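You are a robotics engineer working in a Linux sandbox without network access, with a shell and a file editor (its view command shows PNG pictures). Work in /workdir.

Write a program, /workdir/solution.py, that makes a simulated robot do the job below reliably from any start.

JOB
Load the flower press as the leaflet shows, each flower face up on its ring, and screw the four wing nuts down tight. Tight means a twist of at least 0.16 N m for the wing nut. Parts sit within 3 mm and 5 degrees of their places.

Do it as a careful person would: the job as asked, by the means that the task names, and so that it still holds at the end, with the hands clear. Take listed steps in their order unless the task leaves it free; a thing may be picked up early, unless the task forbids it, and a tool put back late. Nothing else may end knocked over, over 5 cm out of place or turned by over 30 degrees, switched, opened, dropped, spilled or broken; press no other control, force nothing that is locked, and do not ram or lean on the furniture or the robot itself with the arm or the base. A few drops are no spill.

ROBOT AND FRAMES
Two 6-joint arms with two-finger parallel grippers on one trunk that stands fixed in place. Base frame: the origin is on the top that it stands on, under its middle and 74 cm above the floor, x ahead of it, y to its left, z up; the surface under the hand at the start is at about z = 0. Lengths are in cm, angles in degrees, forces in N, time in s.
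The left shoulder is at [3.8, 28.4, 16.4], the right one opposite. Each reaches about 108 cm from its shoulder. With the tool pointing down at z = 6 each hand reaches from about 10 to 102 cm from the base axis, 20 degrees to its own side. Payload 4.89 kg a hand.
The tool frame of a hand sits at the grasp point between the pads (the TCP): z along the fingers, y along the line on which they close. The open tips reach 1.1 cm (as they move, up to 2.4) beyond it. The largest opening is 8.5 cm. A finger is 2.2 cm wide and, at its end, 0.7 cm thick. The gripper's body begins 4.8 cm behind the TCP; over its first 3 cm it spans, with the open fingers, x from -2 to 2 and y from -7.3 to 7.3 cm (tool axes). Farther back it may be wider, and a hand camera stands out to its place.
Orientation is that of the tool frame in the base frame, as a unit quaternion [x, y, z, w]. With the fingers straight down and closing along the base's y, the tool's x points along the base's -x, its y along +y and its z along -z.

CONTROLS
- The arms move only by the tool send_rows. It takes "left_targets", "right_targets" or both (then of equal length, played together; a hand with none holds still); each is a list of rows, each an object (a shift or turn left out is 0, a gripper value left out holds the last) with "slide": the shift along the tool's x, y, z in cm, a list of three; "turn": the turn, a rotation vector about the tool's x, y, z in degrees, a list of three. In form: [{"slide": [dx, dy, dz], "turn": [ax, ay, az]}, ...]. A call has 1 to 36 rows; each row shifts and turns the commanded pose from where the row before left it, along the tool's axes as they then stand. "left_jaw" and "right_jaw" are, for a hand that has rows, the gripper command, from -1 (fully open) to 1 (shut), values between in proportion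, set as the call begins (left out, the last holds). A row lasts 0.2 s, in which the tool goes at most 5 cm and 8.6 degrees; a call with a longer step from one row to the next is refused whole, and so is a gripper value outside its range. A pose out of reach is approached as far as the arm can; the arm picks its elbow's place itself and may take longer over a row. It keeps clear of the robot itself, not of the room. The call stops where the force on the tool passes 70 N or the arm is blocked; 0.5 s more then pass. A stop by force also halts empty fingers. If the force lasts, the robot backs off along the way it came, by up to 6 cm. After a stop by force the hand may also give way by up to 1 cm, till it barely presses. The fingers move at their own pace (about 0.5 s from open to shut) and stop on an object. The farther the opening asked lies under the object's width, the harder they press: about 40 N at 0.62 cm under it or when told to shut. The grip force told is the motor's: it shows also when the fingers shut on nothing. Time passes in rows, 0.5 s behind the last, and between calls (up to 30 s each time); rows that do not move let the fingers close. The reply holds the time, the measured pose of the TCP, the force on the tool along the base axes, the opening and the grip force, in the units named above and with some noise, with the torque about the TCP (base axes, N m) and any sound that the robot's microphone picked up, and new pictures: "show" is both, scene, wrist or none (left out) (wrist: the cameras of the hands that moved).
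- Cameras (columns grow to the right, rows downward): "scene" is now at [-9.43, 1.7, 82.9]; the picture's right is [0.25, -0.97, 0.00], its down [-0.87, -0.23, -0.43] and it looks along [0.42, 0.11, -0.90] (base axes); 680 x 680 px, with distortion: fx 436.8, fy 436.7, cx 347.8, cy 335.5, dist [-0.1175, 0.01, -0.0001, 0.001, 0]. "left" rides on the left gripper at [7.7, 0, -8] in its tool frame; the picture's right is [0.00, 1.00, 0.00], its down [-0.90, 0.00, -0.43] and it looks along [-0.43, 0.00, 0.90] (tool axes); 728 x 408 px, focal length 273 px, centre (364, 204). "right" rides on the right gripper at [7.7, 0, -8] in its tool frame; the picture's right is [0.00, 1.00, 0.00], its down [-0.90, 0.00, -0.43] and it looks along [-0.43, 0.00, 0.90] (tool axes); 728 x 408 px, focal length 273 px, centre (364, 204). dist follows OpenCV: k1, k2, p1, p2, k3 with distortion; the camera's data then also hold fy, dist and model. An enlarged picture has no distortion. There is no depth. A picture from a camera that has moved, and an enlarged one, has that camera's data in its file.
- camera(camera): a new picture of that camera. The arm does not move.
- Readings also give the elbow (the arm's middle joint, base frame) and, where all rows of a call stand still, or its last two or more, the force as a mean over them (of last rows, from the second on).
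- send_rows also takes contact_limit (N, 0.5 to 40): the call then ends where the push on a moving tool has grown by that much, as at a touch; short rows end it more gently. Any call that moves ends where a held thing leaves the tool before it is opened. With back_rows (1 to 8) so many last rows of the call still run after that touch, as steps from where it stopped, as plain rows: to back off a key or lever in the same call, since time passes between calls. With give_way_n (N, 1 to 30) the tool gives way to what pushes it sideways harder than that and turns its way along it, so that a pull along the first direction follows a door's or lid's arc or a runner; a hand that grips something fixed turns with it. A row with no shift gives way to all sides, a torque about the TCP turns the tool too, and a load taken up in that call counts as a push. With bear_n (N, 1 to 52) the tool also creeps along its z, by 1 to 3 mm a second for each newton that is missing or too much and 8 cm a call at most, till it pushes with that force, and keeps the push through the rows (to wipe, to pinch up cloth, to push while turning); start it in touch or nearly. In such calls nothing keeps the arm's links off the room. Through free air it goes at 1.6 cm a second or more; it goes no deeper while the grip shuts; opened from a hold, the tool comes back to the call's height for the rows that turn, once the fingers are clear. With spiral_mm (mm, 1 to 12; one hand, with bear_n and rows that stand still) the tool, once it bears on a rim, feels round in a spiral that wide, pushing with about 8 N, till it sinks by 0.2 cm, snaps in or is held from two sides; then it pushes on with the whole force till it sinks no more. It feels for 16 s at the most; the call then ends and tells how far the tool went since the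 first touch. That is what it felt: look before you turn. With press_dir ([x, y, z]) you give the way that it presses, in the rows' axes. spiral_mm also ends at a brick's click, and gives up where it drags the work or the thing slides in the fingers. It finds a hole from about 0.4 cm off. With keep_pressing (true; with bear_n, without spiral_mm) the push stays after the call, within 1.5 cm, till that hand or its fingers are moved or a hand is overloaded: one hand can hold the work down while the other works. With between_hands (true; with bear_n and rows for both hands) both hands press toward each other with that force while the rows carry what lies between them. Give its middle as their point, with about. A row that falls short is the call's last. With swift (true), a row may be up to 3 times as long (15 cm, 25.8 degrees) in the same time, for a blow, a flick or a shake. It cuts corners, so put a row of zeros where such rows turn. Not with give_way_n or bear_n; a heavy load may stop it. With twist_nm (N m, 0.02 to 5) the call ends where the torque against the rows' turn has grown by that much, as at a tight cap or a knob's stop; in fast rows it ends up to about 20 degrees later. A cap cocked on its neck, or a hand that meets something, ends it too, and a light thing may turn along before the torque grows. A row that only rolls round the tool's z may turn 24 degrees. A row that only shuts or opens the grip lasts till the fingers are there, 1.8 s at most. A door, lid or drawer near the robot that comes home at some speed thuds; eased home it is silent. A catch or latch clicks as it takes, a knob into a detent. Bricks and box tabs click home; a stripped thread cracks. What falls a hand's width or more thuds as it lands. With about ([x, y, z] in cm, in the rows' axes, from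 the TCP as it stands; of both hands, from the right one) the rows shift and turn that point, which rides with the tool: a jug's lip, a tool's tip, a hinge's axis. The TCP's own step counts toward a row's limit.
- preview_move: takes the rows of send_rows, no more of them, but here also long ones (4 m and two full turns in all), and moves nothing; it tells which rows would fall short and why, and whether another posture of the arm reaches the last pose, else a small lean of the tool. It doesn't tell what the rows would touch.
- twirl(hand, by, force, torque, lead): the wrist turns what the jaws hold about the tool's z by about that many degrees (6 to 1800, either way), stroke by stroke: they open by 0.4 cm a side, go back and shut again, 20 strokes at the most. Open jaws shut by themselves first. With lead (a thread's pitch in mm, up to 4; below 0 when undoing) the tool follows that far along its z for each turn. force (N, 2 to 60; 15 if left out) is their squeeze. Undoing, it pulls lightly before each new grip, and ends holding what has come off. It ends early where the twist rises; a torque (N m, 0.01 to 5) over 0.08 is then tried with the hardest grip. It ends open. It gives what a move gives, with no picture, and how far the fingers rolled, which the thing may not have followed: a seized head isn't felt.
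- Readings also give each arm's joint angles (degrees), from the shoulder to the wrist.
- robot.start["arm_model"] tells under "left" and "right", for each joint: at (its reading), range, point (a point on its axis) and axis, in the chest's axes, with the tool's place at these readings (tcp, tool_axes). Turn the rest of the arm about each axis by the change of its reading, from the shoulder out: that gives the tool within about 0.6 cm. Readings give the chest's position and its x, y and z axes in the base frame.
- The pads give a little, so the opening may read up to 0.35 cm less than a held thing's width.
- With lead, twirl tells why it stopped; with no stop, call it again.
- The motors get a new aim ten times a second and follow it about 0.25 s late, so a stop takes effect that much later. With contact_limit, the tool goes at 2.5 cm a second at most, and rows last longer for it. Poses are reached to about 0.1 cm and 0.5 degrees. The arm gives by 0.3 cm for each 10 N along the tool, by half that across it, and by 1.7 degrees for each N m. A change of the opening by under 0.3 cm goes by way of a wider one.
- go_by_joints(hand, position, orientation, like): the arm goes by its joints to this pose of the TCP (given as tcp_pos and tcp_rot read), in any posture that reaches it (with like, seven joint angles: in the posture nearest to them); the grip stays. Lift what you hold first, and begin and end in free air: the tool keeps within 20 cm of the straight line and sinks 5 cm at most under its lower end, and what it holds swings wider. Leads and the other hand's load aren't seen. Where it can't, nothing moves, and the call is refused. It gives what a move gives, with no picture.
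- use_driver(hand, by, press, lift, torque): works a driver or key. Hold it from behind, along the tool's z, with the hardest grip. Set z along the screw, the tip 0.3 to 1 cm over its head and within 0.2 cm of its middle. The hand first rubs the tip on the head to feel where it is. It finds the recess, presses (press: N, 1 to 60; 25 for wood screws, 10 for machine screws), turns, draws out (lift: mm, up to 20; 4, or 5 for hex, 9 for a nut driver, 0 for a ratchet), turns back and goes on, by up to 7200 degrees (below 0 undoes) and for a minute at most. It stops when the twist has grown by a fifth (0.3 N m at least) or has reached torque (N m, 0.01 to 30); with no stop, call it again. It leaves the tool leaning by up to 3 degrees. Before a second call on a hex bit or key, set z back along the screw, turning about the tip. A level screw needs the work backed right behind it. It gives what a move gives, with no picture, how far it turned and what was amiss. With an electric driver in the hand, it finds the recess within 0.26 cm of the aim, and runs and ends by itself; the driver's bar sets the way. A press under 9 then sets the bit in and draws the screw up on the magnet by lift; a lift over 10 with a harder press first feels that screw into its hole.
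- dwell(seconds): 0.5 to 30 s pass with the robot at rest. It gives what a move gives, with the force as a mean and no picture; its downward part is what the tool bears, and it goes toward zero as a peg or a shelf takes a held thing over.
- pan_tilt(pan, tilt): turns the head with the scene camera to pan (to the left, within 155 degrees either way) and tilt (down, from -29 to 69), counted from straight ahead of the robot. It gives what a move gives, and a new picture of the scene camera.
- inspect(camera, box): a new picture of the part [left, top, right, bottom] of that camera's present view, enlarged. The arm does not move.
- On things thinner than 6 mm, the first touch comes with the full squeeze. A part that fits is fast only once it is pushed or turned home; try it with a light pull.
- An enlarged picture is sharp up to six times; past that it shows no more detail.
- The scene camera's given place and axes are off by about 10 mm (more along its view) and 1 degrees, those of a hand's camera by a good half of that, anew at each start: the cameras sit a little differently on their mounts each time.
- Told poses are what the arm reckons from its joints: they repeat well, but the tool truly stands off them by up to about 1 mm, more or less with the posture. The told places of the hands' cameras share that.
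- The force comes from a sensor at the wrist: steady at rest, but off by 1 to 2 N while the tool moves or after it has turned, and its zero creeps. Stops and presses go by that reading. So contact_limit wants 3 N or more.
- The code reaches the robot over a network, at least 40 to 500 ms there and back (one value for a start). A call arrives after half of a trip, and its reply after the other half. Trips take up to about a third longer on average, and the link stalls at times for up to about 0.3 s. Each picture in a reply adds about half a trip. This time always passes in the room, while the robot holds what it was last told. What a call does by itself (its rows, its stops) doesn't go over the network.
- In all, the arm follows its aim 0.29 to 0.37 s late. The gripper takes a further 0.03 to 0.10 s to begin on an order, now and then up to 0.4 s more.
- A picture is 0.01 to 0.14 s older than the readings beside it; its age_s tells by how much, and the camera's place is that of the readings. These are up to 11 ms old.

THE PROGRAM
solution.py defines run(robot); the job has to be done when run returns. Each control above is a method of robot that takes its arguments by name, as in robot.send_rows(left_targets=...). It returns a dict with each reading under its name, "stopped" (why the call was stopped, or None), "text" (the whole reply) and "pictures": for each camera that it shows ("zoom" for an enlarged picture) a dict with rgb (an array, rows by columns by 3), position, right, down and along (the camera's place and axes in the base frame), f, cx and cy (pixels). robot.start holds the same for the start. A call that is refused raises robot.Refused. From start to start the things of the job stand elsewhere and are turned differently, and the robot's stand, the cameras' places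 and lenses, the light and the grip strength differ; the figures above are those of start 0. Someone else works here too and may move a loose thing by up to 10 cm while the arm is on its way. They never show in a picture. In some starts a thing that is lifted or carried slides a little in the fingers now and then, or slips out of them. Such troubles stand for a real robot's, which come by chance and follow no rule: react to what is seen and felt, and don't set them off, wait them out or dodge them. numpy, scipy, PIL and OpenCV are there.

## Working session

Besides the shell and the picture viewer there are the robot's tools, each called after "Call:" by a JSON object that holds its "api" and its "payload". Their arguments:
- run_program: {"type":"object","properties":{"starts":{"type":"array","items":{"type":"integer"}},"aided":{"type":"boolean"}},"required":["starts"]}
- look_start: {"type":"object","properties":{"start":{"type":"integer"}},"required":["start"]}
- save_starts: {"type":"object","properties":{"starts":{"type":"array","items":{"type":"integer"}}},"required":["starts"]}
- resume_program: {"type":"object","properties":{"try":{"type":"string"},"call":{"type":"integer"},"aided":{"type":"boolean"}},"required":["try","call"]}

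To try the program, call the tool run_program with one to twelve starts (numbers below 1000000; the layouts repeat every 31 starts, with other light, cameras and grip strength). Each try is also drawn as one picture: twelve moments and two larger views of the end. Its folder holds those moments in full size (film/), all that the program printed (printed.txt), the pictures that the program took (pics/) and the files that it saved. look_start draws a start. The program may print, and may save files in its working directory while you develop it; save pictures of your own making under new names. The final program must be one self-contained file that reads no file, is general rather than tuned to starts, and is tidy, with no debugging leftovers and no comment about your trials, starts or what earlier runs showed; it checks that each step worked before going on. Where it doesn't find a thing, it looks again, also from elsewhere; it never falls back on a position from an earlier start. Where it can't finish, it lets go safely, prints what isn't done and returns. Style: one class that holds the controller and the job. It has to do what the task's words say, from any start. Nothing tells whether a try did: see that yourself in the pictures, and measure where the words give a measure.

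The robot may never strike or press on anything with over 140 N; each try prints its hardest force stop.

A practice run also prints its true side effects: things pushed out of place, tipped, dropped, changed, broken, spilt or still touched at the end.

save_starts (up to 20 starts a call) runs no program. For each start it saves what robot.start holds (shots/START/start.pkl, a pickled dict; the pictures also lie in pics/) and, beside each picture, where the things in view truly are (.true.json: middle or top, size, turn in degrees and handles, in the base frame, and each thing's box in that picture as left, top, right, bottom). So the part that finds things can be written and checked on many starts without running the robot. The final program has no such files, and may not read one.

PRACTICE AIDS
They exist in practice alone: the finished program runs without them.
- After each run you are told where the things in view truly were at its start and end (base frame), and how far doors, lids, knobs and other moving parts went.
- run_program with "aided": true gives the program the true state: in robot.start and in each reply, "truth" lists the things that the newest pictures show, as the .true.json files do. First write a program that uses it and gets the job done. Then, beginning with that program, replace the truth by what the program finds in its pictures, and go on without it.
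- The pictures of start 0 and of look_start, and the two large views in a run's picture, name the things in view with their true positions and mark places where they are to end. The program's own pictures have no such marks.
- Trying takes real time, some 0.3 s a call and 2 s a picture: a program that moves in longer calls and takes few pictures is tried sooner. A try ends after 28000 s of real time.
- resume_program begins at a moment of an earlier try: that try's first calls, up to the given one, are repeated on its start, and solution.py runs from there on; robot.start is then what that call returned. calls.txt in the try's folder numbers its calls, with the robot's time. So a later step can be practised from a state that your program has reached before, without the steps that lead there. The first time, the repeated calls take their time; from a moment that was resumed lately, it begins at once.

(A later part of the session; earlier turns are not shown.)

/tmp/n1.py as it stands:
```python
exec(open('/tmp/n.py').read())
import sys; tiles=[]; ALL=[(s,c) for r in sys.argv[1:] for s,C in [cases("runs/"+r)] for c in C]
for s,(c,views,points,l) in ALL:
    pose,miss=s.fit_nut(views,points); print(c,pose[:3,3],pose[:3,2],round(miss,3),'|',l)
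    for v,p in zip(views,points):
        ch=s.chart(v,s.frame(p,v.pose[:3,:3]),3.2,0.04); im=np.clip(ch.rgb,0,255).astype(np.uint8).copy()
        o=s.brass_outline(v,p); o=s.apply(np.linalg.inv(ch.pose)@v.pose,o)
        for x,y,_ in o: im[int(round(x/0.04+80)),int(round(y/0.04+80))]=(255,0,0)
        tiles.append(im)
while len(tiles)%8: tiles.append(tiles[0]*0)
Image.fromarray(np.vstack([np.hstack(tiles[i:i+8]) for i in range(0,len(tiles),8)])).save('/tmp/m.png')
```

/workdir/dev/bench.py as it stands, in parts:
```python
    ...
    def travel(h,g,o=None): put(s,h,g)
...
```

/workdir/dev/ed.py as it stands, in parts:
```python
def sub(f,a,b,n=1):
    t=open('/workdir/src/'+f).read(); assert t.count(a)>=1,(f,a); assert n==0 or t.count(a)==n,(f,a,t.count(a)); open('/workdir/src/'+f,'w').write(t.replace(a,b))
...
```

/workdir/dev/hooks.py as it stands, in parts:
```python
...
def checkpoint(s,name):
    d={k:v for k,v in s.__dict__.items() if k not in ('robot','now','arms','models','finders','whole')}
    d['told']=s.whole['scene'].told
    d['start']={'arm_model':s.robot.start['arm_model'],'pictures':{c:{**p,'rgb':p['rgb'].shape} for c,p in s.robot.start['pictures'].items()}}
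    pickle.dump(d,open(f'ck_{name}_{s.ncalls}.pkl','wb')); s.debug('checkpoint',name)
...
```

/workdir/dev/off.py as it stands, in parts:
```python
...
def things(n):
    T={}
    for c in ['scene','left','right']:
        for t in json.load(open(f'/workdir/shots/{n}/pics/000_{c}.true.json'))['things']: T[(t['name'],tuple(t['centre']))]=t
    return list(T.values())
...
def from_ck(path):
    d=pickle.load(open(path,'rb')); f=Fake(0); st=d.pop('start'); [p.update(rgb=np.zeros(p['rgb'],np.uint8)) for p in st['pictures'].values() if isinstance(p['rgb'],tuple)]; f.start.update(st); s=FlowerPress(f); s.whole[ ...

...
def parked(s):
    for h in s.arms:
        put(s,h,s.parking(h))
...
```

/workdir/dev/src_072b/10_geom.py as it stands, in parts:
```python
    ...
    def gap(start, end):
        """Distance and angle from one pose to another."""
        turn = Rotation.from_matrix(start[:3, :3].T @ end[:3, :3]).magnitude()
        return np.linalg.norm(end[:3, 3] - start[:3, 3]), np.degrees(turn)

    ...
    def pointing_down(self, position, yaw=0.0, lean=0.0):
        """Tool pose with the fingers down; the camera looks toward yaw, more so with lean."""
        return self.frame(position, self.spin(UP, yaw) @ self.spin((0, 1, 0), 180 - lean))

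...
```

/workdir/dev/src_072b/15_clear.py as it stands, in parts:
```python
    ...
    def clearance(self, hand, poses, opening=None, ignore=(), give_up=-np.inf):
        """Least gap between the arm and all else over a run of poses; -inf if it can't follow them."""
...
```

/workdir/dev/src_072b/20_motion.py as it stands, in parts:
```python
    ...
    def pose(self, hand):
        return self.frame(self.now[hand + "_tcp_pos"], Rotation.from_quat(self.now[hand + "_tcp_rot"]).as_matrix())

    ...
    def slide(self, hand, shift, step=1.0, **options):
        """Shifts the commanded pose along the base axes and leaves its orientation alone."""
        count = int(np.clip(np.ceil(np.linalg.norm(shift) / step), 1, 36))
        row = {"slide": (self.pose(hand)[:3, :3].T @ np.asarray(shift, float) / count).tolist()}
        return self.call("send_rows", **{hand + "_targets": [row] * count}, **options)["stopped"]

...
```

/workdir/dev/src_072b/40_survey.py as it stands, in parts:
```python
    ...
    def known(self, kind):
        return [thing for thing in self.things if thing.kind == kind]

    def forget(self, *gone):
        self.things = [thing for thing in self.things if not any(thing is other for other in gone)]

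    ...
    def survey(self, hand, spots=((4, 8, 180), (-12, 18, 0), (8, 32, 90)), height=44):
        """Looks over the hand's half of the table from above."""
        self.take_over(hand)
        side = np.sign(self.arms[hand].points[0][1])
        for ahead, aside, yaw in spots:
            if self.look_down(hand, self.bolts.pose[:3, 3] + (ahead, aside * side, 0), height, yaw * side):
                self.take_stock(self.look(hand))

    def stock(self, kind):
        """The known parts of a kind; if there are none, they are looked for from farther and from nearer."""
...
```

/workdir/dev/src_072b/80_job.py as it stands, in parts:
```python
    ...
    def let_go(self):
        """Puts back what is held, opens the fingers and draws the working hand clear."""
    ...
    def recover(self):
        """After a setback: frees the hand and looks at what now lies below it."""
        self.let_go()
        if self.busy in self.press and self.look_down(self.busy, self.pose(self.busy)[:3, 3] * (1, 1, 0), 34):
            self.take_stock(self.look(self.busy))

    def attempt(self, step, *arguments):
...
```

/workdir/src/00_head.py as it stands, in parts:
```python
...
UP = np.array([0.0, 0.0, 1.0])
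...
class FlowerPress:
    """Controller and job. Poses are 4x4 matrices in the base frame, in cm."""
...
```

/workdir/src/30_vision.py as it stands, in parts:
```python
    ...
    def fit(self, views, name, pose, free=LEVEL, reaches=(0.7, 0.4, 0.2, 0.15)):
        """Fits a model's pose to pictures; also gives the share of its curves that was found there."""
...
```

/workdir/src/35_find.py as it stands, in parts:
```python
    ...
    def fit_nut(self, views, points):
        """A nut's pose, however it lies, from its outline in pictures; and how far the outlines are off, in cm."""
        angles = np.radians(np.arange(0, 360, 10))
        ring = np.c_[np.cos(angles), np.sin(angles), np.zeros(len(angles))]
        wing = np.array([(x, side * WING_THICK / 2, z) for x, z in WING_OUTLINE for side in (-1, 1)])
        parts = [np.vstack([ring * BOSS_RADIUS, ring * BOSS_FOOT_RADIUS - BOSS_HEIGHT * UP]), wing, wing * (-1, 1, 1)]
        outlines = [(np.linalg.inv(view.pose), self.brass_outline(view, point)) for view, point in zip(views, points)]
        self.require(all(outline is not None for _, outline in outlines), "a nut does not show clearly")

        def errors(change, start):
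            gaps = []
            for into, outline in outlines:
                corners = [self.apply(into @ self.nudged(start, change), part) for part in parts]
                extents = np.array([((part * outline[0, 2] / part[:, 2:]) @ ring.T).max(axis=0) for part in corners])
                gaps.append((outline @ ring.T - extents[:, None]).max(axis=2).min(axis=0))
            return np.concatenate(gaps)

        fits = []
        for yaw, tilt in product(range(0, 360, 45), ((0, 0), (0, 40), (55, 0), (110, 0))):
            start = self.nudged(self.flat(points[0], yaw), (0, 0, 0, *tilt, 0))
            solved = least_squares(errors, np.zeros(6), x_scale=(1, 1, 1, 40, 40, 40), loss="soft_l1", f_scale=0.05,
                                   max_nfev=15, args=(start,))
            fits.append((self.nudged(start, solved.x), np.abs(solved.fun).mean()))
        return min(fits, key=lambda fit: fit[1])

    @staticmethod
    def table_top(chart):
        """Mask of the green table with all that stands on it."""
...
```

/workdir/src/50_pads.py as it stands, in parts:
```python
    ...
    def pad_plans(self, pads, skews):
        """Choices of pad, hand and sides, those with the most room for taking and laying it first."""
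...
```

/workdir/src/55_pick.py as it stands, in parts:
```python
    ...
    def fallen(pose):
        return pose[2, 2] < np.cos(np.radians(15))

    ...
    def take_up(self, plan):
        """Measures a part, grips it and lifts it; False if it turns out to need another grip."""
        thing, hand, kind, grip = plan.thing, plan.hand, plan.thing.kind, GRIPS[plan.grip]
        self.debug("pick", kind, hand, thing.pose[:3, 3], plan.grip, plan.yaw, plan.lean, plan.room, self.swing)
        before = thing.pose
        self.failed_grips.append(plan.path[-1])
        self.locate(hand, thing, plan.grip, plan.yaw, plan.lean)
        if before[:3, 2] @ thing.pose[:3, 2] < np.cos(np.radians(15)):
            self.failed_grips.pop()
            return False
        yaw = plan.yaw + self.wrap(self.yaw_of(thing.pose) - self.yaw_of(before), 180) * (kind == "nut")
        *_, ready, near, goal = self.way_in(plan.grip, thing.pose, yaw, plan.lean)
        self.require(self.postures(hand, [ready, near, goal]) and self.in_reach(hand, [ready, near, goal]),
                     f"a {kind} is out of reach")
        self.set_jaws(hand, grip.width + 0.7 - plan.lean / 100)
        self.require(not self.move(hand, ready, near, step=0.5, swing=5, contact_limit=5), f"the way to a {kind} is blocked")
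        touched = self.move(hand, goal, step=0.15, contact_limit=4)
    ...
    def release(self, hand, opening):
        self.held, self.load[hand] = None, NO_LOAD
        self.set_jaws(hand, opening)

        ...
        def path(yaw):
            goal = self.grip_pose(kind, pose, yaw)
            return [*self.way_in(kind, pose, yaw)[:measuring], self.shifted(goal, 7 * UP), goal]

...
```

```bash
cd /workdir; cat > /tmp/ed4.py <<'E'
exec(open('dev/ed.py').read())
sub('35_find.py','''        return min(fits, key=lambda fit: fit[1])

    @staticmethod
    def table_top''','''        # An outline hardly tells which way a nut tilts, so a pose that needs no prop is preferred.
        return min(fits, key=lambda fit: fit[1] + 0.015 * (self.fallen(fit[0]) and not -0.6 < fit[0][2, 2] < 0.1))

    @staticmethod
    def table_top''')
sub('55_pick.py','''< np.cos(np.radians(15)):
            self.failed_grips.pop()''','''< np.cos(np.radians(30 if self.fallen(before) else 15)):
            self.failed_grips.pop()''')
E
python3 /tmp/ed4.py; python3 /tmp/n1.py 072_start29 072_start50 072_start52 | cut -c1-70
cat > dev/e90.py <<'E'
def run(robot):
    s=FlowerPress(robot); s.attempt(s.get_ready); checkpoint(s,'s1')
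    feet=lambda p:min(np.linalg.norm((p.pose[:3,3]-a.points[0])[:2]) for a in s.arms.values())
    pads=sorted(s.known('pad'),key=feet); s.debug('feet',[round(feet(p),1) for p in pads])
    s.forget(*pads[1:]); s.things+=[SimpleNamespace(kind='block',pose=p.pose,measured=False) for p in []]
    others=pads[1:]; s.things+=others; stock=s.stock
    s.stock=lambda kind: pads[:1]
    s.attempt(s.lay_pad); print('pad laid'); s.stock=stock
    if feet(pads[0])<17.5: return
    nut=max(s.known('nut'),key=lambda t:t.pose[0,3]); rest=[t for t in s.known('nut') if t is not nut]
    s.stock=lambda kind: [t for t in stock(kind) if all(s.gap(t.pose,r.pose)[0]>2.4 for r in rest)] or (s.survey(s.busy) or [t for t in stock(kind) if all(s.gap(t.pose,r.pose)[0]>2.4 for r in rest)])
    for k in range(3):
        hand=s.attempt(s.pick,'nut'); print('nut picked',k)
        if k==2: s.let_go(); break
        side=np.sign(s.arms[hand].points[0][1])
        free=max(((x,side*y) for x in range(30,46,2) for y in range(14,50,2)),key=lambda p:s.clearance(hand,[s.pointing_down((*p,3),0)],3,('table',)))
        s.travel(hand,s.pointing_down((*free,9+2*k),0,-60)); s.release(hand,3.2); s.slide(hand,5*UP,step=2)
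        s.recover()
E
dev/mk.sh dev/e90.py; python3 - <<'E'
exec(open('/workdir/dev/bench.py').read())
for n in range(26):
    print(n,sorted(round(min(np.hypot(t['centre'][0]-6,abs(t['centre'][1])-42) for _ in [0]),1) for t in things(n) if t['name']=='blotter pad'),end='; ')
s=from_ck('runs/072_start27/ck_s4_244.pkl'); parked(s)
for p in s.pad_plans([t for t in s.known('pad') if t.pose[0,3]<25],(0,))[:6]: print(p.merit,p.hand,p.flip,p.turn,[x[:3,3] for x in p.path[2:]])
E
```

```text
658 [ 23.31 -51.38   0.48] [-0.34 -0.82  0.46] 0.066 | outline [ 23.39
676 [ 23.3  -51.39   0.81] [-0.34 -0.8  -0.5 ] 0.035 | outline [ 23.28
694 [ 23.29 -51.39   0.79] [-0.34 -0.81 -0.47] 0.035 | outline [ 23.38
712 [ 23.34 -51.43   0.89] [-0.35 -0.79 -0.5 ] 0.018 | outline [ 23.22
722 [ 23.28 -51.24   0.98] [-0.41 -0.88 -0.26] 0.039 | outline [ 23.22
732 [ 23.33 -51.49   0.9 ] [-0.38 -0.86 -0.34] 0.03 | outline [ 23.34 
742 [ 23.2  -51.39   0.58] [-0.36 -0.85 -0.37] 0.041 | outline [ 23.57
752 [ 23.33 -51.49   0.82] [-0.38 -0.84 -0.38] 0.034 | outline [ 23.33
762 [ 23.29 -51.22   0.98] [-0.36 -0.84 -0.42] 0.033 | outline [ 23.51
782 [ 23.35 -51.39   0.8 ] [-0.36 -0.8  -0.48] 0.024 | outline [ 23.3 
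792 [ 23.23 -51.35   0.71] [-0.38 -0.86 -0.34] 0.044 | outline [ 23.28
799 [ 23.21 -51.39   0.59] [-0.38 -0.88 -0.3 ] 0.051 | outline [ 23.44
528 [ 44.08 -31.19   0.77] [ 0.19 -0.98 -0.08] 0.034 | outline [ 44.08
535 [ 44.09 -31.2    0.78] [ 0.2  -0.98 -0.06] 0.027 | outline [ 44.09
561 [ 25.08 -28.94   1.32] [ 0.02 -0.72  0.69] 0.019 | outline [ 25.09
568 [ 25.06 -28.99   1.34] [-0.03 -0.76  0.65] 0.029 | outline [ 25.13
702 [ 7.65 -3.66  0.83] [0.01 0.01 1.  ] 0.049 | outline [ 7.64 -3.65 
0 [np.float64(21.3), np.float64(22.3), np.float64(42.2)]; 1 [np.float64(21.6), np.float64(25.2), np.float64(45.5)]; 2 [np.float64(21.2), np.float64(27.7), np.float64(43.4)]; 3 [np.float64(18.1), np.float64(25.7), np.float64(41.5)]; 4 [np.float64(19.3), np.float64(20.5), np.float64(42.3)]; 5 [np.float64(20.1), np.float64(22.4), np.float64(49.0)]; 6 [np.float64(16.5), np.float64(23.8), np.float64(38.4)]; 7 [np.float64(21.7), np.float64(23.8), np.float64(45.9)]; 8 [np.float64(21.4), np.float64(24.4), np.float64(45.6)]; 9 [np.float64(17.8), np.float64(21.8), np.float64(38.5)]; 10 [np.float64(22.4), np.float64(24.7), np.float64(45.8)]; 11 [np.float64(24.3), np.float64(44.4), np.float64(52.8)]; 12 [np.float64(23.5), np.float64(26.9), np.float64(44.0)]; 13 [np.float64(24.2), np.float64(33.3), np.float64(45.5)]; 14 [np.float64(17.5), np.float64(20.1), np.float64(46.4)]; 15 [np.float64(19.0), np.float64(22.4), np.float64(43.3)]; 16 [np.float64(23.9), np.float64(24.1), np.float64(43.0)]; 17 [np.float64(22.7), np.float64(22.9), np.float64(45.1)]; 18 [np.float64(22.2), np.float64(22.6), np.float64(37.7)]; 19 [np.float64(20.1), np.float64(33.3), np.float64(42.9)]; 20 [np.float64(20.6), np.float64(21.0), np.float64(38.6)]; 21 [np.float64(22.2), np.float64(30.4), np.float64(47.5)]; 22 [np.float64(21.5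), np.float64(21.7), np.float64(47.6)]; 23 [np.float64(20.5), np.float64(24.7), np.float64(41.8)]; 24 [np.float64(19.2), np.float64(20.7), np.float64(45.4)]; 25 [np.float64(18.5), np.float64(20.1), np.float64(44.4)]; 1.1517343361157635 left -1 90 [array([21.55, 37.88,  3.75]), array([21.56, 37.98,  4.39]), array([22.75, 38.21,  5.5 ]), array([23.55, 38.74,  7.02]), array([23.56, 39.23,  8.46]), array([24.53, 38.35, 12.46])]
1.1517203112533867 left 1 90 [array([21.55, 37.88,  3.75]), array([21.56, 37.98,  4.39]), array([22.75, 38.21,  5.5 ]), array([23.55, 38.74,  7.02]), array([23.56, 39.23,  8.46]), array([24.53, 38.35, 12.46])]
1.0941728117441876 left -1 180 [array([27.82, 43.89,  3.75]), array([27.72, 43.89,  4.39]), array([27.47, 44.07,  5.5 ]), array([26.92, 44.2 ,  7.02]), array([26.44, 44.21,  8.46]), array([28.43, 44.32, 12.46])]
1.094170996199189 left 1 180 [array([27.82, 43.89,  3.75]), array([27.72, 43.89,  4.39]), array([27.47, 44.07,  5.5 ]), array([26.92, 44.2 ,  7.02]), array([26.44, 44.21,  8.46]), array([28.43, 44.32, 12.46])]
-0.21152949976856483 left 1 270 [array([21.81, 50.15,  3.75]), array([21.81, 50.05,  4.39]), array([22.99, 49.77,  5.5 ]), array([23.77, 49.2 ,  7.02]), array([23.76, 48.72,  8.46]), array([24.77, 49.85, 12.46])]
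-0.21283212538674234 left -1 270 [array([21.81, 50.15,  3.75]), array([21.81, 50.05,  4.39]), array([22.99, 49.77,  5.5 ]), array([23.77, 49.2 ,  7.02]), array([23.76, 48.72,  8.46]), array([24.77, 49.85, 12.46])]
```

Call:
{"api": "run_program", "payload": {"starts": [27,6,29,53,2,12]}}

```text
start 27: the program ran to its end; ended at 159 s after 120 calls; force stops 0; side effects: none; picture: runs/073_start27/film.png
truly, at the start (base frame, cm): blotter pad middle [13.3, 21.7, 2.9], turned -99.0 degrees; blotter pad middle [21.8, 44.0, 2.9], turned -91.0 degrees; blotter pad middle [50.9, 31.6, 2.9], turned -99.0 degrees; daisy head middle [39.8, 9.4, 2.3], turned -91.0 degrees; daisy head middle [39.7, 2.2, 2.3], turned -91.0 degrees; daisy head middle [39.7, -5.0, 2.3], turned -91.0 degrees; daisy head middle [39.6, -12.2, 2.3], turned -91.0 degrees; gerbera head middle [39.5, -20.2, 2.3], turned -91.0 degrees; press top board middle [24.7, -9.6, 4.6], turned -105.0 degrees; washer middle [9.3, -25.0, 1.9], turned -98.0 degrees; washer middle [14.3, -25.7, 1.9], turned -98.0 degrees; washer middle [19.2, -26.4, 1.9], turned -98.0 degrees; washer middle [24.2, -27.1, 1.9], turned -98.0 degrees; wing nut middle [35.2, -26.9, 1.0], turned 172.0 degrees; wing nut middle [23.4, -42.3, 1.0], turned -148.0 degrees; wing nut middle [36.2, -40.1, 1.0], turned -130.0 degrees
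truly, at the end (base frame, cm): blotter pad middle [13.3, 21.7, 2.9], turned -99.0 degrees; blotter pad middle [25.6, 8.0, 2.2], turned -90.0 degrees; blotter pad middle [50.9, 31.6, 2.9], turned -99.0 degrees; daisy head middle [39.8, 9.4, 2.3], turned -91.0 degrees; daisy head middle [39.7, 2.2, 2.3], turned -91.0 degrees; daisy head middle [39.7, -5.0, 2.3], turned -91.0 degrees; daisy head middle [39.6, -12.2, 2.3], turned -91.0 degrees; gerbera head middle [39.5, -20.2, 2.3], turned -91.0 degrees; press top board middle [24.7, -9.6, 4.6], turned -105.0 degrees; washer middle [9.3, -25.0, 1.9], turned -98.0 degrees; washer middle [14.3, -25.7, 1.9], turned -98.0 degrees; washer middle [19.2, -26.4, 1.9], turned -98.0 degrees; washer middle [24.2, -27.1, 1.9], turned -98.0 degrees; wing nut middle [35.2, -26.9, 1.0], turned 172.0 degrees; wing nut middle [23.4, -42.3, 1.0], turned -148.0 degrees; wing nut middle [36.2, -40.1, 1.0], turned -130.0 degrees
pad laid

start 6: the program ran to its end; ended at 165 s after 120 calls; force stops 0; side effects: none; picture: runs/073_start6/film.png
truly, at the start (base frame, cm): blotter pad middle [17.1, 21.0, 2.9], turned -98.0 degrees; blotter pad middle [22.1, 45.5, 2.9], turned -96.0 degrees; blotter pad middle [43.6, 34.2, 2.9], turned -63.0 degrees; daisy head middle [46.9, 15.3, 2.3], turned -90.0 degrees; daisy head middle [46.9, 8.1, 2.3], turned -90.0 degrees; daisy head middle [46.9, 0.9, 2.3], turned -90.0 degrees; daisy head middle [46.9, -6.3, 2.3], turned -90.0 degrees; gerbera head middle [46.9, -14.3, 2.3], turned -90.0 degrees; press top board middle [21.7, -15.2, 4.6], turned -86.0 degrees; washer middle [21.1, -31.3, 1.9], turned -89.0 degrees; washer middle [26.1, -31.3, 1.9], turned -89.0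 degrees; washer middle [31.1, -31.2, 1.9], turned -89.0 degrees; washer middle [36.1, -31.1, 1.9], turned -89.0 degrees; wing nut middle [47.7, -22.7, 1.0], turned 89.0 degrees; wing nut middle [43.2, -32.1, 1.0], turned 103.0 degrees; wing nut middle [51.6, -42.4, 1.0], turned 68.0 degrees
truly, at the end (base frame, cm): blotter pad middle [17.1, 21.0, 2.9], turned -98.0 degrees; blotter pad middle [30.5, 3.1, 2.2], turned -90.0 degrees; blotter pad middle [43.6, 34.2, 2.9], turned -63.0 degrees; daisy head middle [46.9, 15.3, 2.3], turned -90.0 degrees; daisy head middle [46.9, 8.1, 2.3], turned -90.0 degrees; daisy head middle [46.9, 0.9, 2.3], turned -90.0 degrees; daisy head middle [46.9, -6.3, 2.3], turned -90.0 degrees; gerbera head middle [46.9, -14.3, 2.3], turned -90.0 degrees; press top board middle [21.7, -15.2, 4.6], turned -86.0 degrees; washer middle [21.1, -31.3, 1.9], turned -89.0 degrees; washer middle [26.1, -31.3, 1.9], turned -89.0 degrees; washer middle [31.1, -31.2, 1.9], turned -89.0 degrees; washer middle [36.1, -31.1, 1.9], turned -89.0 degrees; wing nut middle [47.7, -22.7, 1.0], turned 89.0 degrees; wing nut middle [43.2, -32.1, 1.0], turned 103.0 degrees; wing nut middle [51.6, -42.4, 1.0], turned 68.0 degrees
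pad laid

start 29: the program crashed; ended at 605 s after 482 calls; force stops 0; side effects: none; picture: runs/073_start29/film.png
truly, at the start (base frame, cm): blotter pad middle [20.4, 19.3, 2.9], turned -121.0 degrees; blotter pad middle [24.1, 42.2, 2.9], turned -90.0 degrees; blotter pad middle [49.7, 31.0, 2.9], turned -68.0 degrees; daisy head middle [47.2, 13.6, 2.3], turned -95.0 degrees; daisy head middle [46.6, 6.4, 2.3], turned -95.0 degrees; daisy head middle [46.0, -0.7, 2.3], turned -95.0 degrees; daisy head middle [45.4, -7.9, 2.3], turned -95.0 degrees; gerbera head middle [44.7, -15.9, 2.3], turned -95.0 degrees; press top board middle [29.7, -18.1, 4.6], turned -107.0 degrees; washer middle [22.1, -32.2, 1.9], turned -90.0 degrees; washer middle [27.1, -32.2, 1.9], turned -90.0 degrees; washer middle [32.1, -32.1, 1.9], turned -90.0 degrees; wing nut middle [22.0, -48.4, 1.0], turned -17.0 degrees; wing nut middle [6.9, -19.8, 1.0], turned -26.0 degrees; wing nut middle [45.1, -29.9, 1.0], turned 169.0 degrees; wing nut middle [43.7, -38.4, 1.0], turned -173.0 degrees
truly, at the end (base frame, cm): blotter pad middle [20.2, 19.3, 2.9], turned -121.0 degrees; blotter pad middle [30.5, 3.0, 2.2], turned -90.0 degrees; blotter pad middle [49.7, 31.0, 2.9], turned -68.0 degrees; daisy head middle [47.2, 13.6, 2.3], turned -95.0 degrees; daisy head middle [46.6, 6.4, 2.3], turned -95.0 degrees; daisy head middle [46.0, -0.7, 2.3], turned -95.0 degrees; daisy head middle [45.4, -7.9, 2.3], turned -95.0 degrees; gerbera head middle [44.7, -15.9, 2.3], turned -95.0 degrees; press top board middle [29.7, -18.1, 4.6], turned -107.0 degrees; washer middle [22.1, -32.2, 1.9], turned -90.0 degrees; washer middle [27.1, -32.2, 1.9], turned -90.0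 degrees; washer middle [32.1, -32.1, 1.9], turned -90.0 degrees; wing nut middle [22.0, -48.4, 1.0], turned -17.0 degrees; wing nut middle [6.9, -19.8, 1.0], turned -26.0 degrees; wing nut middle [25.7, 41.2, 3.5], turned -77.0 degrees; wing nut middle [43.7, -38.4, 1.0], turned -173.0 degrees
pad laid
nut picked 0
Trying again: no nut lies where it can be gripped upright
Trying again: no nut lies where it can be gripped upright
Trying again: the nut did not come along
Trying again: the nut did not come along
Trying again: the nut did not come along
Traceback (most recent call last):
  File "solution.py", line 2030, in run
    hand=s.attempt(s.pick,'nut'); print('nut picked',k)
  File "solution.py", line 1934, in attempt
    return step(*arguments)
  File "solution.py", line 1588, in pick
    if self.take_up(plan):
       ~~~~~~~~~~~~^^^^^^
  File "solution.py", line 1492, in take_up
    self.require(self.postures(hand, [ready, near, goal]) and self.in_reach(hand, [ready, near, goal]),
    ~~~~~~~~~~~~^^^^^^^^^^^^^^^^^^^^^^^^^^^^^^^^^^^^^^^^^^^^^^^^^^^^^^^^^^^^^^^^^^^^^^^^^^^^^^^^^^^^^^^
  File "solution.py", line 458, in require
    raise RuntimeError(trouble)
RuntimeError: a nut is out of reach

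start 53: the program crashed; ended at 1459 s after 786 calls; force stops 0; side effects: none; picture: runs/073_start53/film.png
truly, at the start (base frame, cm): blotter pad middle [23.1, 29.0, 2.9], turned -102.0 degrees; blotter pad middle [24.5, 53.4, 2.9], turned -89.0 degrees; blotter pad middle [53.5, 38.9, 2.9], turned -73.0 degrees; daisy head middle [48.0, 17.0, 2.3], turned -102.0 degrees; daisy head middle [46.5, 9.9, 2.3], turned -102.0 degrees; daisy head middle [45.1, 2.9, 2.3], turned -102.0 degrees; daisy head middle [43.6, -4.2, 2.3], turned -102.0 degrees; gerbera head middle [42.0, -12.0, 2.3], turned -102.0 degrees; press top board middle [21.9, -4.0, 4.6], turned -124.0 degrees; washer middle [25.0, -22.2, 1.9], turned -90.0 degrees; washer middle [30.0, -22.2, 1.9], turned -90.0 degrees; washer middle [35.0, -22.2, 1.9], turned -90.0 degrees; washer middle [40.0, -22.2, 1.9], turned -90.0 degrees; wing nut middle [30.7, -29.8, 1.8], turned -156.0 degrees; wing nut middle [46.7, -24.9, 1.0], turned 157.0 degrees; wing nut middle [16.5, -30.8, 1.0], turned 123.0 degrees
truly, at the end (base frame, cm): blotter pad middle [30.4, 13.0, 2.2], turned -90.0 degrees; blotter pad middle [24.5, 53.4, 2.9], turned -89.0 degrees; blotter pad middle [53.5, 38.9, 2.9], turned -73.0 degrees; daisy head middle [48.0, 17.0, 2.3], turned -102.0 degrees; daisy head middle [46.5, 9.9, 2.3], turned -102.0 degrees; daisy head middle [45.1, 2.9, 2.3], turned -102.0 degrees; daisy head middle [43.6, -4.2, 2.3], turned -102.0 degrees; gerbera head middle [42.0, -12.0, 2.3], turned -102.0 degrees; press top board middle [21.9, -4.0, 4.6], turned -124.0 degrees; washer middle [25.0, -22.2, 1.9], turned -90.0 degrees; washer middle [30.0, -22.2, 1.9], turned -90.0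 degrees; washer middle [35.0, -22.2, 1.9], turned -90.0 degrees; washer middle [40.0, -22.2, 1.9], turned -90.0 degrees; wing nut middle [30.7, -29.8, 1.8], turned -156.0 degrees; wing nut middle [22.0, 29.4, 3.2], turned 74.0 degrees; wing nut middle [29.2, -38.6, 1.0], turned 55.0 degrees
pad laid
Trying again: a nut is not where it was
nut picked 0
Trying again: no nut lies where it can be gripped upright
Trying again: no nut lies where it can be gripped upright
Trying again: no nut lies where it can be gripped upright
Trying again: no nut lies where it can be gripped upright
Trying again: no nut lies where it can be gripped upright
Traceback (most recent call last):
  File "solution.py", line 2030, in run
    hand=s.attempt(s.pick,'nut'); print('nut picked',k)
  File "solution.py", line 1934, in attempt
    return step(*arguments)
  File "solution.py", line 1592, in pick
    raise RuntimeError(f"no {kind} lies where it can be gripped upright")
RuntimeError: no nut lies where it can be gripped upright

start 2: the program ran to its end; ended at 265 s after 198 calls; force stops 0; side effects: none; picture: runs/073_start2/film.png
truly, at the start (base frame, cm): blotter pad middle [23.9, 30.7, 2.9], turned -123.0 degrees; blotter pad middle [30.0, 55.9, 2.9], turned -102.0 degrees; blotter pad middle [49.0, 36.5, 2.9], turned -99.0 degrees; daisy head middle [44.4, 20.2, 2.3], turned -94.0 degrees; daisy head middle [43.9, 13.0, 2.3], turned -94.0 degrees; daisy head middle [43.4, 5.8, 2.3], turned -94.0 degrees; daisy head middle [42.9, -1.3, 2.3], turned -94.0 degrees; gerbera head middle [42.3, -9.3, 2.3], turned -94.0 degrees; press top board middle [23.7, -8.0, 4.6], turned -72.0 degrees; washer middle [20.5, -23.4, 1.9], turned -89.0 degrees; washer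 middle [25.5, -23.3, 1.9], turned -89.0 degrees; washer middle [30.5, -23.2, 1.9], turned -89.0 degrees; washer middle [35.5, -23.0, 1.9], turned -89.0 degrees; wing nut middle [41.1, -16.8, 1.0], turned -102.0 degrees; wing nut middle [38.2, -37.1, 1.0], turned -32.0 degrees; wing nut middle [30.4, -39.6, 1.0], turned -133.0 degrees
truly, at the end (base frame, cm): blotter pad middle [30.5, 13.0, 2.2], turned 0.0 degrees; blotter pad middle [30.0, 55.9, 2.9], turned -102.0 degrees; blotter pad middle [49.0, 36.5, 2.9], turned -99.0 degrees; daisy head middle [44.4, 20.2, 2.3], turned -94.0 degrees; daisy head middle [43.9, 13.0, 2.3], turned -94.0 degrees; daisy head middle [43.4, 5.8, 2.3], turned -94.0 degrees; daisy head middle [42.9, -1.3, 2.3], turned -94.0 degrees; gerbera head middle [42.3, -9.3, 2.3], turned -94.0 degrees; press top board middle [23.7, -8.0, 4.6], turned -72.0 degrees; washer middle [20.4, -23.4, 1.9], turned -88.0 degrees; washer middle [25.4, -23.3, 1.9], turned -88.0 degrees; washer middle [30.4, -23.2, 1.9], turned -88.0 degrees; washer middle [35.4, -23.0, 1.9], turned -88.0 degrees; wing nut middle [41.1, -16.8, 1.0], turned -102.0 degrees; wing nut middle [38.2, -37.1, 1.0], turned -32.0 degrees; wing nut middle [30.4, -39.6, 1.0], turned -133.0 degrees
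pad laid
nut picked 0
nut picked 1
nut picked 2

start 12: the program crashed; ended at 392 s after 269 calls; force stops 0; side effects: press washer3 is still touched; picture: runs/073_start12/film.png
truly, at the start (base frame, cm): blotter pad middle [18.8, 18.3, 2.9], turned -69.0 degrees; blotter pad middle [29.5, 43.1, 2.9], turned -88.0 degrees; blotter pad middle [48.3, 29.8, 2.9], turned -82.0 degrees; daisy head middle [46.0, 13.8, 2.3], turned -90.0 degrees; daisy head middle [46.0, 6.6, 2.3], turned -90.0 degrees; daisy head middle [46.0, -0.6, 2.3], turned -90.0 degrees; daisy head middle [46.0, -7.8, 2.3], turned -90.0 degrees; gerbera head middle [46.0, -15.8, 2.3], turned -90.0 degrees; press top board middle [31.9, -17.5, 4.6], turned -97.0 degrees; washer middle [28.3, -32.8, 1.9], turned -99.0 degrees; washer middle [33.2, -33.5, 1.9], turned -99.0 degrees; washer middle [38.1, -34.3, 1.9], turned -99.0 degrees; wing nut middle [10.0, -7.2, 1.0], turned -81.0 degrees; wing nut middle [7.1, -21.1, 1.0], turned -127.0 degrees; wing nut middle [54.9, -40.0, 1.0], turned 151.0 degrees; wing nut middle [45.4, -27.1, 1.0], turned 53.0 degrees
truly, at the end (base frame, cm): blotter pad middle [18.8, 18.3, 2.9], turned -69.0 degrees; blotter pad middle [30.6, 3.0, 2.2], turned 0.0 degrees; blotter pad middle [48.3, 29.8, 2.9], turned -82.0 degrees; daisy head middle [46.0, 13.8, 2.3], turned -90.0 degrees; daisy head middle [46.0, 6.6, 2.3], turned -90.0 degrees; daisy head middle [46.0, -0.6, 2.3], turned -90.0 degrees; daisy head middle [46.0, -7.8, 2.3], turned -90.0 degrees; gerbera head middle [46.0, -15.8, 2.3], turned -90.0 degrees; press top board middle [31.9, -17.5, 4.6], turned -97.0 degrees; washer middle [23.3, -32.0, 1.9], turned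 -99.0 degrees; washer middle [28.3, -32.8, 1.9], turned -99.0 degrees; washer middle [33.2, -33.5, 1.9], turned -99.0 degrees; washer middle [38.4, -34.4, 1.9], turned -99.0 degrees; wing nut middle [10.0, -7.2, 1.0], turned -81.0 degrees; wing nut middle [7.1, -21.1, 1.0], turned -127.0 degrees; wing nut middle [36.3, -36.1, 1.8], turned 1.0 degrees
pad laid
nut picked 0
Trying again: the fingers do not get down to a nut
Trying again: the fingers do not get down to a nut
Trying again: the fingers do not get down to a nut
Trying again: the fingers do not get down to a nut
Trying again: the fingers do not get down to a nut
Traceback (most recent call last):
  File "solution.py", line 2030, in run
    hand=s.attempt(s.pick,'nut'); print('nut picked',k)
  File "solution.py", line 1934, in attempt
    return step(*arguments)
  File "solution.py", line 1588, in pick
    if self.take_up(plan):
       ~~~~~~~~~~~~^^^^^^
  File "solution.py", line 1497, in take_up
    self.require(self.gap(self.pose(hand), goal)[0] < max(0.4, grip.depth if touched else 0),
    ~~~~~~~~~~~~^^^^^^^^^^^^^^^^^^^^^^^^^^^^^^^^^^^^^^^^^^^^^^^^^^^^^^^^^^^^^^^^^^^^^^^^^^^^^
  File "solution.py", line 458, in require
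    raise RuntimeError(trouble)
RuntimeError: the fingers do not get down to a nut
```

```bash
cd /workdir; for n in 27 6; do grep -E "grip change|laid pad|plan|SETB" runs/073_start$n/log.txt; done; for n in 29 53; do echo == $n; grep -vE 'preview|brass|stroke|held at|sight' runs/073_start$n/log.txt | awk '{n=substr($2,2)+0} n>=122' | cut -c1-150 | head -62; done
```

```text
[126s #101] plan 1.155 left [21.74 44.01] -1 180 179.992 skew 0
[146s #112] grip change [0.38 0.2  0.   0.   0.   0.95]
[150s #115] grip change [-0.02  0.    0.   -0.   -0.   -0.09]
[159s #120] laid pad [ 0.18  0.04 -0.28 -0.07 -0.23  0.03]
[129s #101] plan 1.107 left [22.06 45.61] -1 180 -90.017 skew 0
[151s #112] grip change [-0.13 -0.07  0.   -0.    0.    1.11]
[156s #115] grip change [-0.04 -0.    0.    0.   -0.    0.07]
[164s #120] laid pad [ 0.11  0.13 -0.19  0.3   0.13 -0.06]
== 29
[154s #127] locate nut [ 44.96 -29.91   1.03] miss 0.035
[162s #132] gripped left [44.92, -29.88, 2.59] F [0.2, 0.2, -0.3] T [-0.03, 0.03, 0.0] w 1.55 18.5 
[163s #134] in hand nut 0.865 [ 0.03 -0.03  0.    0.    0.    0.  ]
[177s #146] pick nut left [32.1  18.55  1.  ] nut 248.213 0 0.877 0
[183s #152] nut outline [32.07 18.57  0.7 ] 67.619 [-0.06  0.87 -0.48] 0.025
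[188s #155] pick nut right [32.07 18.57  0.7 ] wings 157.619 0 1.5 0
[196s #161] nut outline [32.13 18.64  0.79] 67.5 [ 0.    0.94 -0.34] 0.027
[204s #166] gripped right [32.48, 18.54, 2.3] F [-0.6, -0.5, 3.1] T [-0.02, -0.04, -0.01] w 3.85 16.6 
[205s #168] set aside nut [24.98 41.25  4.36] -70.0
[231s #178] pick nut left [24.08 42.22  3.81] nut 23.134 -35 1.069 0
[235s #184] nut outline [23.24 43.46  3.36] -146.239 [ 0.05  0.87 -0.49] 0.026
[235s #185] pick nut left [23.24 43.46  3.36] wings -56.239 -35 0.766 0
[241s #191] nut outline [23.18 43.32  3.21] -146.87 [ 0.01  0.9  -0.44] 0.032
[251s #196] gripped left [23.36, 43.0, 4.97] F [0.0, 0.1, -0.2] T [0.07, 0.06, 0.01] w 3.85 19.6 
[253s #198] set aside nut [25.16 41.09  4.44] -82.0
[262s #205] pick nut left [24.08 42.22  3.52] nut 23.47 -35 0.781 0
[268s #211] nut outline [23.52 42.96  3.28] -139.593 [ 0.05  0.87 -0.48] 0.036
[268s #212] pick nut left [23.52 42.96  3.28] wings -49.593 -35 0.691 0
[274s #218] nut outline [23.51 42.81  3.33] -139.304 [ 0.    0.93 -0.37] 0.021
[284s #223] gripped left [23.7, 42.58, 4.99] F [0.3, 0.0, 0.2] T [0.01, 0.03, 0.01] w 3.85 17.0 
[286s #225] set aside nut [25.1  41.19  4.41] -82.0
[296s #231] SETBACK no nut lies where it can be gripped upright
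[303s #239] pick nut left [23.58 43.    3.5 ] nut 33.765 -35 0.758 0
[308s #245] nut outline [23.41 43.05  3.36] -134.832 [ 0.05  0.86 -0.5 ] 0.025
[308s #246] pick nut left [23.41 43.05  3.36] wings -44.832 -20 0.648 0
[314s #252] nut outline [23.36 42.94  3.26] -133.893 [-0.01  0.92 -0.39] 0.034
[323s #257] gripped left [23.37, 42.98, 5.0] F [0.0, -0.3, 0.3] T [0.09, 0.0, -0.03] w 3.85 18.9 
[325s #259] set aside nut [25.19 41.14  4.34] -82.0
[335s #266] pick nut left [24.02 42.17  3.68] nut 22.441 -35 0.934 0
[340s #272] nut outline [23.27 43.08  3.17] -133.456 [ 0.09  0.87 -0.49] 0.039
[340s #273] pick nut left [23.27 43.08  3.17] wings -43.456 -20 0.488 0
[346s #279] nut outline [23.24 43.04  3.21] -133.065 [-0.    0.88 -0.48] 0.037
[355s #285] gripped left [23.24, 43.02, 4.99] F [0.4, 0.0, 0.2] T [-0.03, 0.01, 0.01] w 3.85 19.5 
[356s #287] set aside nut [25.2  41.08  4.33] -82.0
[367s #294] pick nut left [24.04 42.19  3.66] nut 23.347 -35 0.923 0
[372s #300] nut outline [23.27 43.03  3.29] -131.961 [ 0.07  0.88 -0.48] 0.026
[372s #301] pick nut left [23.27 43.03  3.29] wings -41.961 -20 0.606 0
[378s #307] nut outline [23.22 42.96  3.34] -131.271 [-0.    0.89 -0.45] 0.029
[387s #312] gripped left [23.28, 42.98, 5.15] F [-0.1, 0.5, -0.2] T [-0.06, 0.0, 0.01] w 3.82 16.1 
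[388s #314] set aside nut [25.27 41.09  4.32] -82.0
[398s #320] SETBACK no nut lies where it can be gripped upright
[404s #328] pick nut left [23.37 43.    3.5 ] nut 13.517 -35 0.758 0
[409s #334] nut outline [23.34 43.17  3.38] -146.576 [ 0.05  0.87 -0.48] 0.027
[409s #335] pick nut left [23.34 43.17  3.38] wings -56.576 -35 0.785 0
[415s #341] nut outline [23.3  43.03  3.34] -146.206 [ 0.    0.89 -0.46] 0.028
[426s #346] gripped left [23.6, 42.71, 5.21] F [0.9, -1.2, 4.9] T [-0.04, 0.06, 0.0] w 3.64 12.2 
[429s #348] SETBACK the nut did not come along
[434s #356] pick nut left [23.31 43.07  3.5 ] nut 9.841 -35 0.758 0
[440s #362] nut outline [23.3  43.21  3.27] -149.746 [ 0.04  0.87 -0.49] 0.023
[440s #363] pick nut left [23.3  43.21  3.27] wings -59.746 -62 0.535 0
[445s #369] nut outline [23.31 43.06  3.18] -148.911 [-0.    0.91 -0.41] 0.033
[455s #374] gripped left [23.89, 42.12, 4.54] F [0.6, -0.5, 3.6] T [0.09, 0.19, 0.06] w 2.99 0.8 
[457s #375] SETBACK the nut did not come along
[463s #383] pick nut left [23.03 43.66  3.5 ] nut 12.654 -35 0.758 0
[468s #389] nut outline [22.99 43.84  3.23] -147.466 [ 0.08  0.87 -0.49] 0.026
[468s #390] pick nut left [22.99 43.84  3.23] wings -57.466 -50 0.606 0
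[474s #396] nut outline [22.98 43.67  3.34] -148.007 [-0.01  0.9  -0.44] 0.026
[484s #401] gripped left [23.35, 43.18, 4.92] F [-0.7, 0.3, -0.7] T [0.08, -0.03, -0.09] w 3.82 16.6 
[486s #403] set aside nut [25.09 41.28  4.52] -82.0
[496s #410] pick nut left [24.06 42.19  3.5 ] nut 23.186 -35 0.758 0
[501s #416] nut outline [23.59 42.85  3.28] -135.861 [ 0.03  0.86 -0.5 ] 0.026
[501s #417] pick nut left [23.59 42.85  3.28] wings -45.861 -50 0.657 0
== 53
[181s #127] SETBACK a nut is not where it was
[190s #135] pick nut right [ 52.24 -24.69   1.  ] nut 338.124 0 1.492 0
[196s #141] locate nut [ 52.25 -24.67   0.94] miss 0.006
[204s #146] gripped right [52.25, -24.67, 2.51] F [-0.5, -0.5, 0.6] T [0.08, -0.05, -0.01] w 1.56 27.1 
[206s #148] in hand nut 0.931 [ 0.03 -0.05  0.    0.    0.    0.  ]
[219s #160] pick nut right [ 31.06 -47.89   1.  ] nut 358.137 0 0.461 0
[225s #166] nut outline [ 31.19 -47.87   1.17] -0.789 [-0.01 -0.03 -1.  ] 0.028
[225s #167] pick nut right [ 31.19 -47.87   1.17] wings 269.211 0 0.568 0
[232s #173] nut outline [ 31.26 -47.86   1.19] -1.795 [-0.01 -0.05 -1.  ] 0.019
[241s #178] gripped right [31.3, -47.86, 2.68] F [-0.3, 0.3, 0.5] T [-0.05, -0.06, 0.0] w 3.84 28.1 
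[242s #180] set aside nut [24.64 28.74  3.72] -82.0
[271s #190] pick nut right [23.15 29.03  3.82] nut 77.769 0 0.672 145
[278s #196] nut outline [22.52 29.2   3.13] -101.642 [-0.1   0.88 -0.47] 0.029
[286s #199] pick nut left [22.52 29.2   3.13] wings -11.642 -20 0.449 0
[301s #206] nut outline [22.62 29.25  3.18] -102.617 [ 0.01  0.85 -0.52] 0.035
[310s #211] gripped left [22.65, 29.24, 5.02] F [1.4, -1.8, 3.0] T [-0.03, -0.06, 0.01] w 3.84 28.6 
[312s #213] set aside nut [24.8  28.67  4.33] -82.0
[336s #223] pick nut right [23.16 28.92  3.66] nut 78.186 0 0.517 145
[345s #229] nut outline [22.   29.22  3.12] -100.272 [-0.06  0.87 -0.49] 0.03
[353s #232] pick nut left [22.   29.22  3.12] wings -10.272 -20 0.434 0
[368s #239] nut outline [22.07 29.27  3.25] -100.86 [-0.    0.89 -0.46] 0.033
[378s #245] gripped left [22.12, 29.22, 5.04] F [-0.1, -0.5, 0.2] T [0.07, 0.06, -0.05] w 3.84 28.0 
[381s #247] set aside nut [24.75 28.65  4.29] -82.0
[392s #253] SETBACK no nut lies where it can be gripped upright
[414s #264] pick nut right [22.47 29.34  3.5 ] nut 79.653 0 0.354 145
[423s #270] nut outline [21.91 29.3   3.24] -102.414 [-0.02  0.89 -0.46] 0.032
[431s #273] pick nut left [21.91 29.3   3.24] wings -12.414 -20 0.562 0
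[447s #280] nut outline [22.06 29.38  3.19] -102.095 [ 0.03  0.85 -0.52] 0.04
[456s #285] gripped left [22.13, 29.35, 5.02] F [-1.2, -0.1, 4.2] T [0.0, -0.05, -0.02] w 3.84 28.2 
[458s #287] set aside nut [24.8  28.65  4.29] -82.0
[482s #297] pick nut right [23.17 29.03  3.68] nut 79.082 0 0.536 145
[492s #303] nut outline [21.81 29.32  3.22] -105.733 [-0.04  0.86 -0.5 ] 0.039
[500s #306] pick nut left [21.81 29.32  3.22] wings -15.733 -20 0.536 0
[514s #313] nut outline [21.91 29.35  3.19] -106.549 [-0.03  0.88 -0.48] 0.043
[524s #318] gripped left [21.99, 29.3, 5.0] F [-1.6, 0.4, 3.3] T [-0.02, -0.04, 0.01] w 3.84 28.0 
[526s #320] set aside nut [24.79 28.65  4.27] -82.0
[549s #330] pick nut right [23.21 28.97  3.73] nut 76.316 0 0.582 145
[559s #336] nut outline [21.9  29.19  3.17] -104.786 [-0.04  0.88 -0.48] 0.033
[566s #339] pick nut left [21.9  29.19  3.17] wings -14.786 -20 0.491 0
[581s #346] nut outline [22.03 29.26  3.18] -104.438 [-0.04  0.86 -0.51] 0.035
[591s #351] gripped left [22.09, 29.32, 5.03] F [-0.9, -0.1, 3.5] T [0.04, 0.04, -0.03] w 3.84 24.2 
[593s #353] set aside nut [24.82 28.74  4.31] -82.0
[604s #359] SETBACK no nut lies where it can be gripped upright
[626s #370] pick nut right [21.97 28.88  3.5 ] nut 76.473 0 0.354 145
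[636s #376] nut outline [21.58 29.18  3.11] 90.974 [ 0.08 -0.87 -0.49] 0.037
[644s #379] pick nut left [21.58 29.18  3.11] wings 360.974 -35 0.513 0
[658s #386] nut outline [21.77 29.25  3.29] -88.463 [ 0.01  0.9  -0.43] 0.03
[671s #391] gripped left [22.19, 29.27, 5.02] F [1.7, 0.5, 3.2] T [-0.02, 0.08, -0.01] w 3.81 24.4 
[673s #393] set aside nut [24.71 28.71  4.38] -82.0
[698s #403] pick nut right [23.19 29.03  3.6 ] nut 78.252 0 0.452 145
[708s #409] nut outline [22.13 29.19  3.23] -101.996 [-0.05  0.88 -0.47] 0.027
[716s #412] pick nut left [22.13 29.19  3.23] wings -11.996 -20 0.543 0
[730s #419] nut outline [22.24 29.29  3.18] -102.162 [-0.    0.87 -0.49] 0.037
[739s #424] gripped left [22.29, 29.27, 5.0] F [-1.2, 0.4, 3.4] T [0.03, -0.06, 0.02] w 3.84 28.3 
[741s #426] set aside nut [24.78 28.66  4.31] -82.0
[765s #436] pick nut right [23.17 29.11  3.7 ] nut 77.473 0 0.554 145
[774s #442] nut outline [21.98 29.33  3.12] -106.122 [-0.07  0.87 -0.48] 0.03
[783s #445] pick nut left [21.98 29.33  3.12] wings -16.122 -20 0.434 0
[799s #452] nut outline [22.07 29.35  3.15] -106.8 [ 0.01  0.86 -0.51] 0.041
[808s #457] gripped left [22.19, 29.31, 5.02] F [0.6, 1.4, 6.6] T [0.01, 0.01, -0.03] w 3.84 28.5 
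[810s #459] set aside nut [24.86 28.65  4.26] -82.0
[821s #465] SETBACK no nut lies where it can be gripped upright
```

```bash
cd /workdir; for n in 2 12; do echo == $n; grep -vE 'preview|brass|stroke|held at|sight' runs/073_start$n/log.txt | awk '{n=substr($2,2)+0} n>=122' | cut -c1-150 | head -30; done
```

```text
== 2
[163s #127] locate nut [ 46.24 -20.23   0.97] miss 0.01
[170s #132] gripped left [46.27, -20.21, 2.59] F [-0.4, 0.4, 0.5] T [-0.01, -0.08, -0.04] w 1.56 23.7 
[172s #134] in hand nut 0.913 [-0.04 -0.02  0.    0.    0.   -0.  ]
[198s #149] pick nut right [28.35 38.01  1.  ] nut 358.711 0 1.5 145
[207s #155] locate nut [28.3  38.15  1.04] miss 0.016
[214s #160] gripped right [28.3, 38.13, 2.63] F [0.4, 0.0, 0.2] T [-0.01, 0.08, 0.0] w 1.56 30.3 
[216s #162] in hand nut 0.868 [ 0.02  0.    0.   -0.   -0.   -0.  ]
[241s #177] pick nut right [ 41.7  -23.99   1.  ] nut 356.119 0 1.5 0
[245s #183] locate nut [ 41.56 -23.98   0.93] miss 0.014
[253s #188] gripped right [41.57, -23.94, 2.56] F [-0.4, 0.3, 1.4] T [-0.04, -0.01, 0.01] w 1.56 26.6 
[254s #190] in hand nut 0.996 [-0.02 -0.03  0.   -0.   -0.    0.  ]
[254s #191] in hand nut 0.984 [-0.03 -0.02  0.    0.   -0.   -0.  ]
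== 12
[192s #123] pick nut right [ 54.93 -39.9    1.  ] nut 314.034 0 1.5 0
[199s #129] locate nut [ 54.93 -40.11   0.94] miss 0.007
[208s #134] gripped right [54.91, -40.12, 2.57] F [-0.5, -0.2, 0.2] T [0.03, -0.03, 0.01] w 1.55 23.6 
[210s #136] in hand nut 0.818 [-0.02  0.06  0.    0.    0.    0.  ]
[224s #148] pick nut right [ 35.86 -36.09   1.  ] nut 359.935 0 -0.004 0
[233s #154] nut outline [ 36.28 -36.15   1.89] -178.767 [ 0.05  0.02 -1.  ] 0.036
[233s #155] pick nut right [ 36.28 -36.15   1.89] nut 1.233 0 -0.318 0
[240s #161] nut outline [ 36.28 -36.15   1.92] -179.282 [ 0.01  0.02 -1.  ] 0.034
[247s #165] SETBACK the fingers do not get down to a nut
[255s #173] pick nut right [ 36.28 -36.15   1.92] wings -89.282 0 -0.368 0
[264s #179] nut outline [ 36.18 -35.69   2.92] -177.374 [-0.07  0.77  0.64] 0.088
[264s #180] pick nut right [ 36.18 -35.69   2.92] wings -87.374 0 0.439 0
[270s #186] nut outline [ 36.26 -36.22   1.83] 0.356 [-0.01  0.02 -1.  ] 0.022
[270s #187] pick nut right [ 36.26 -36.22   1.83] wings 90.356 0 -0.354 0
[282s #193] nut outline [ 36.3  -36.11   1.84] -177.3 [ 0.01 -0.05 -1.  ] 0.037
[288s #197] SETBACK the fingers do not get down to a nut
[298s #205] pick nut right [ 36.3  -36.11   1.84] wings -87.3 0 -0.501 0
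[307s #211] nut outline [ 36.26 -36.18   1.83] 0.058 [ 0.   -0.02 -1.  ] 0.024
[314s #215] SETBACK the fingers do not get down to a nut
[324s #223] pick nut right [ 36.26 -36.18   1.83] wings 90.058 0 -1.377 0
[333s #229] nut outline [ 36.33 -36.16   1.92] 179.114 [-0.03  0.03 -1.  ] 0.042
[340s #233] SETBACK the fingers do not get down to a nut
[349s #241] pick nut right [ 36.33 -36.16   1.92] wings 269.114 0 -1.322 0
[359s #247] nut outline [ 36.25 -36.16   1.86] 178.189 [ 0.02  0.02 -1.  ] 0.024
[366s #251] SETBACK the fingers do not get down to a nut
[376s #259] pick nut right [ 36.25 -36.16   1.86] wings 448.189 0 -2.326 0
[385s #265] nut outline [ 36.39 -36.03   1.63] 175.229 [-0.04  0.03 -1.  ] 0.061
```

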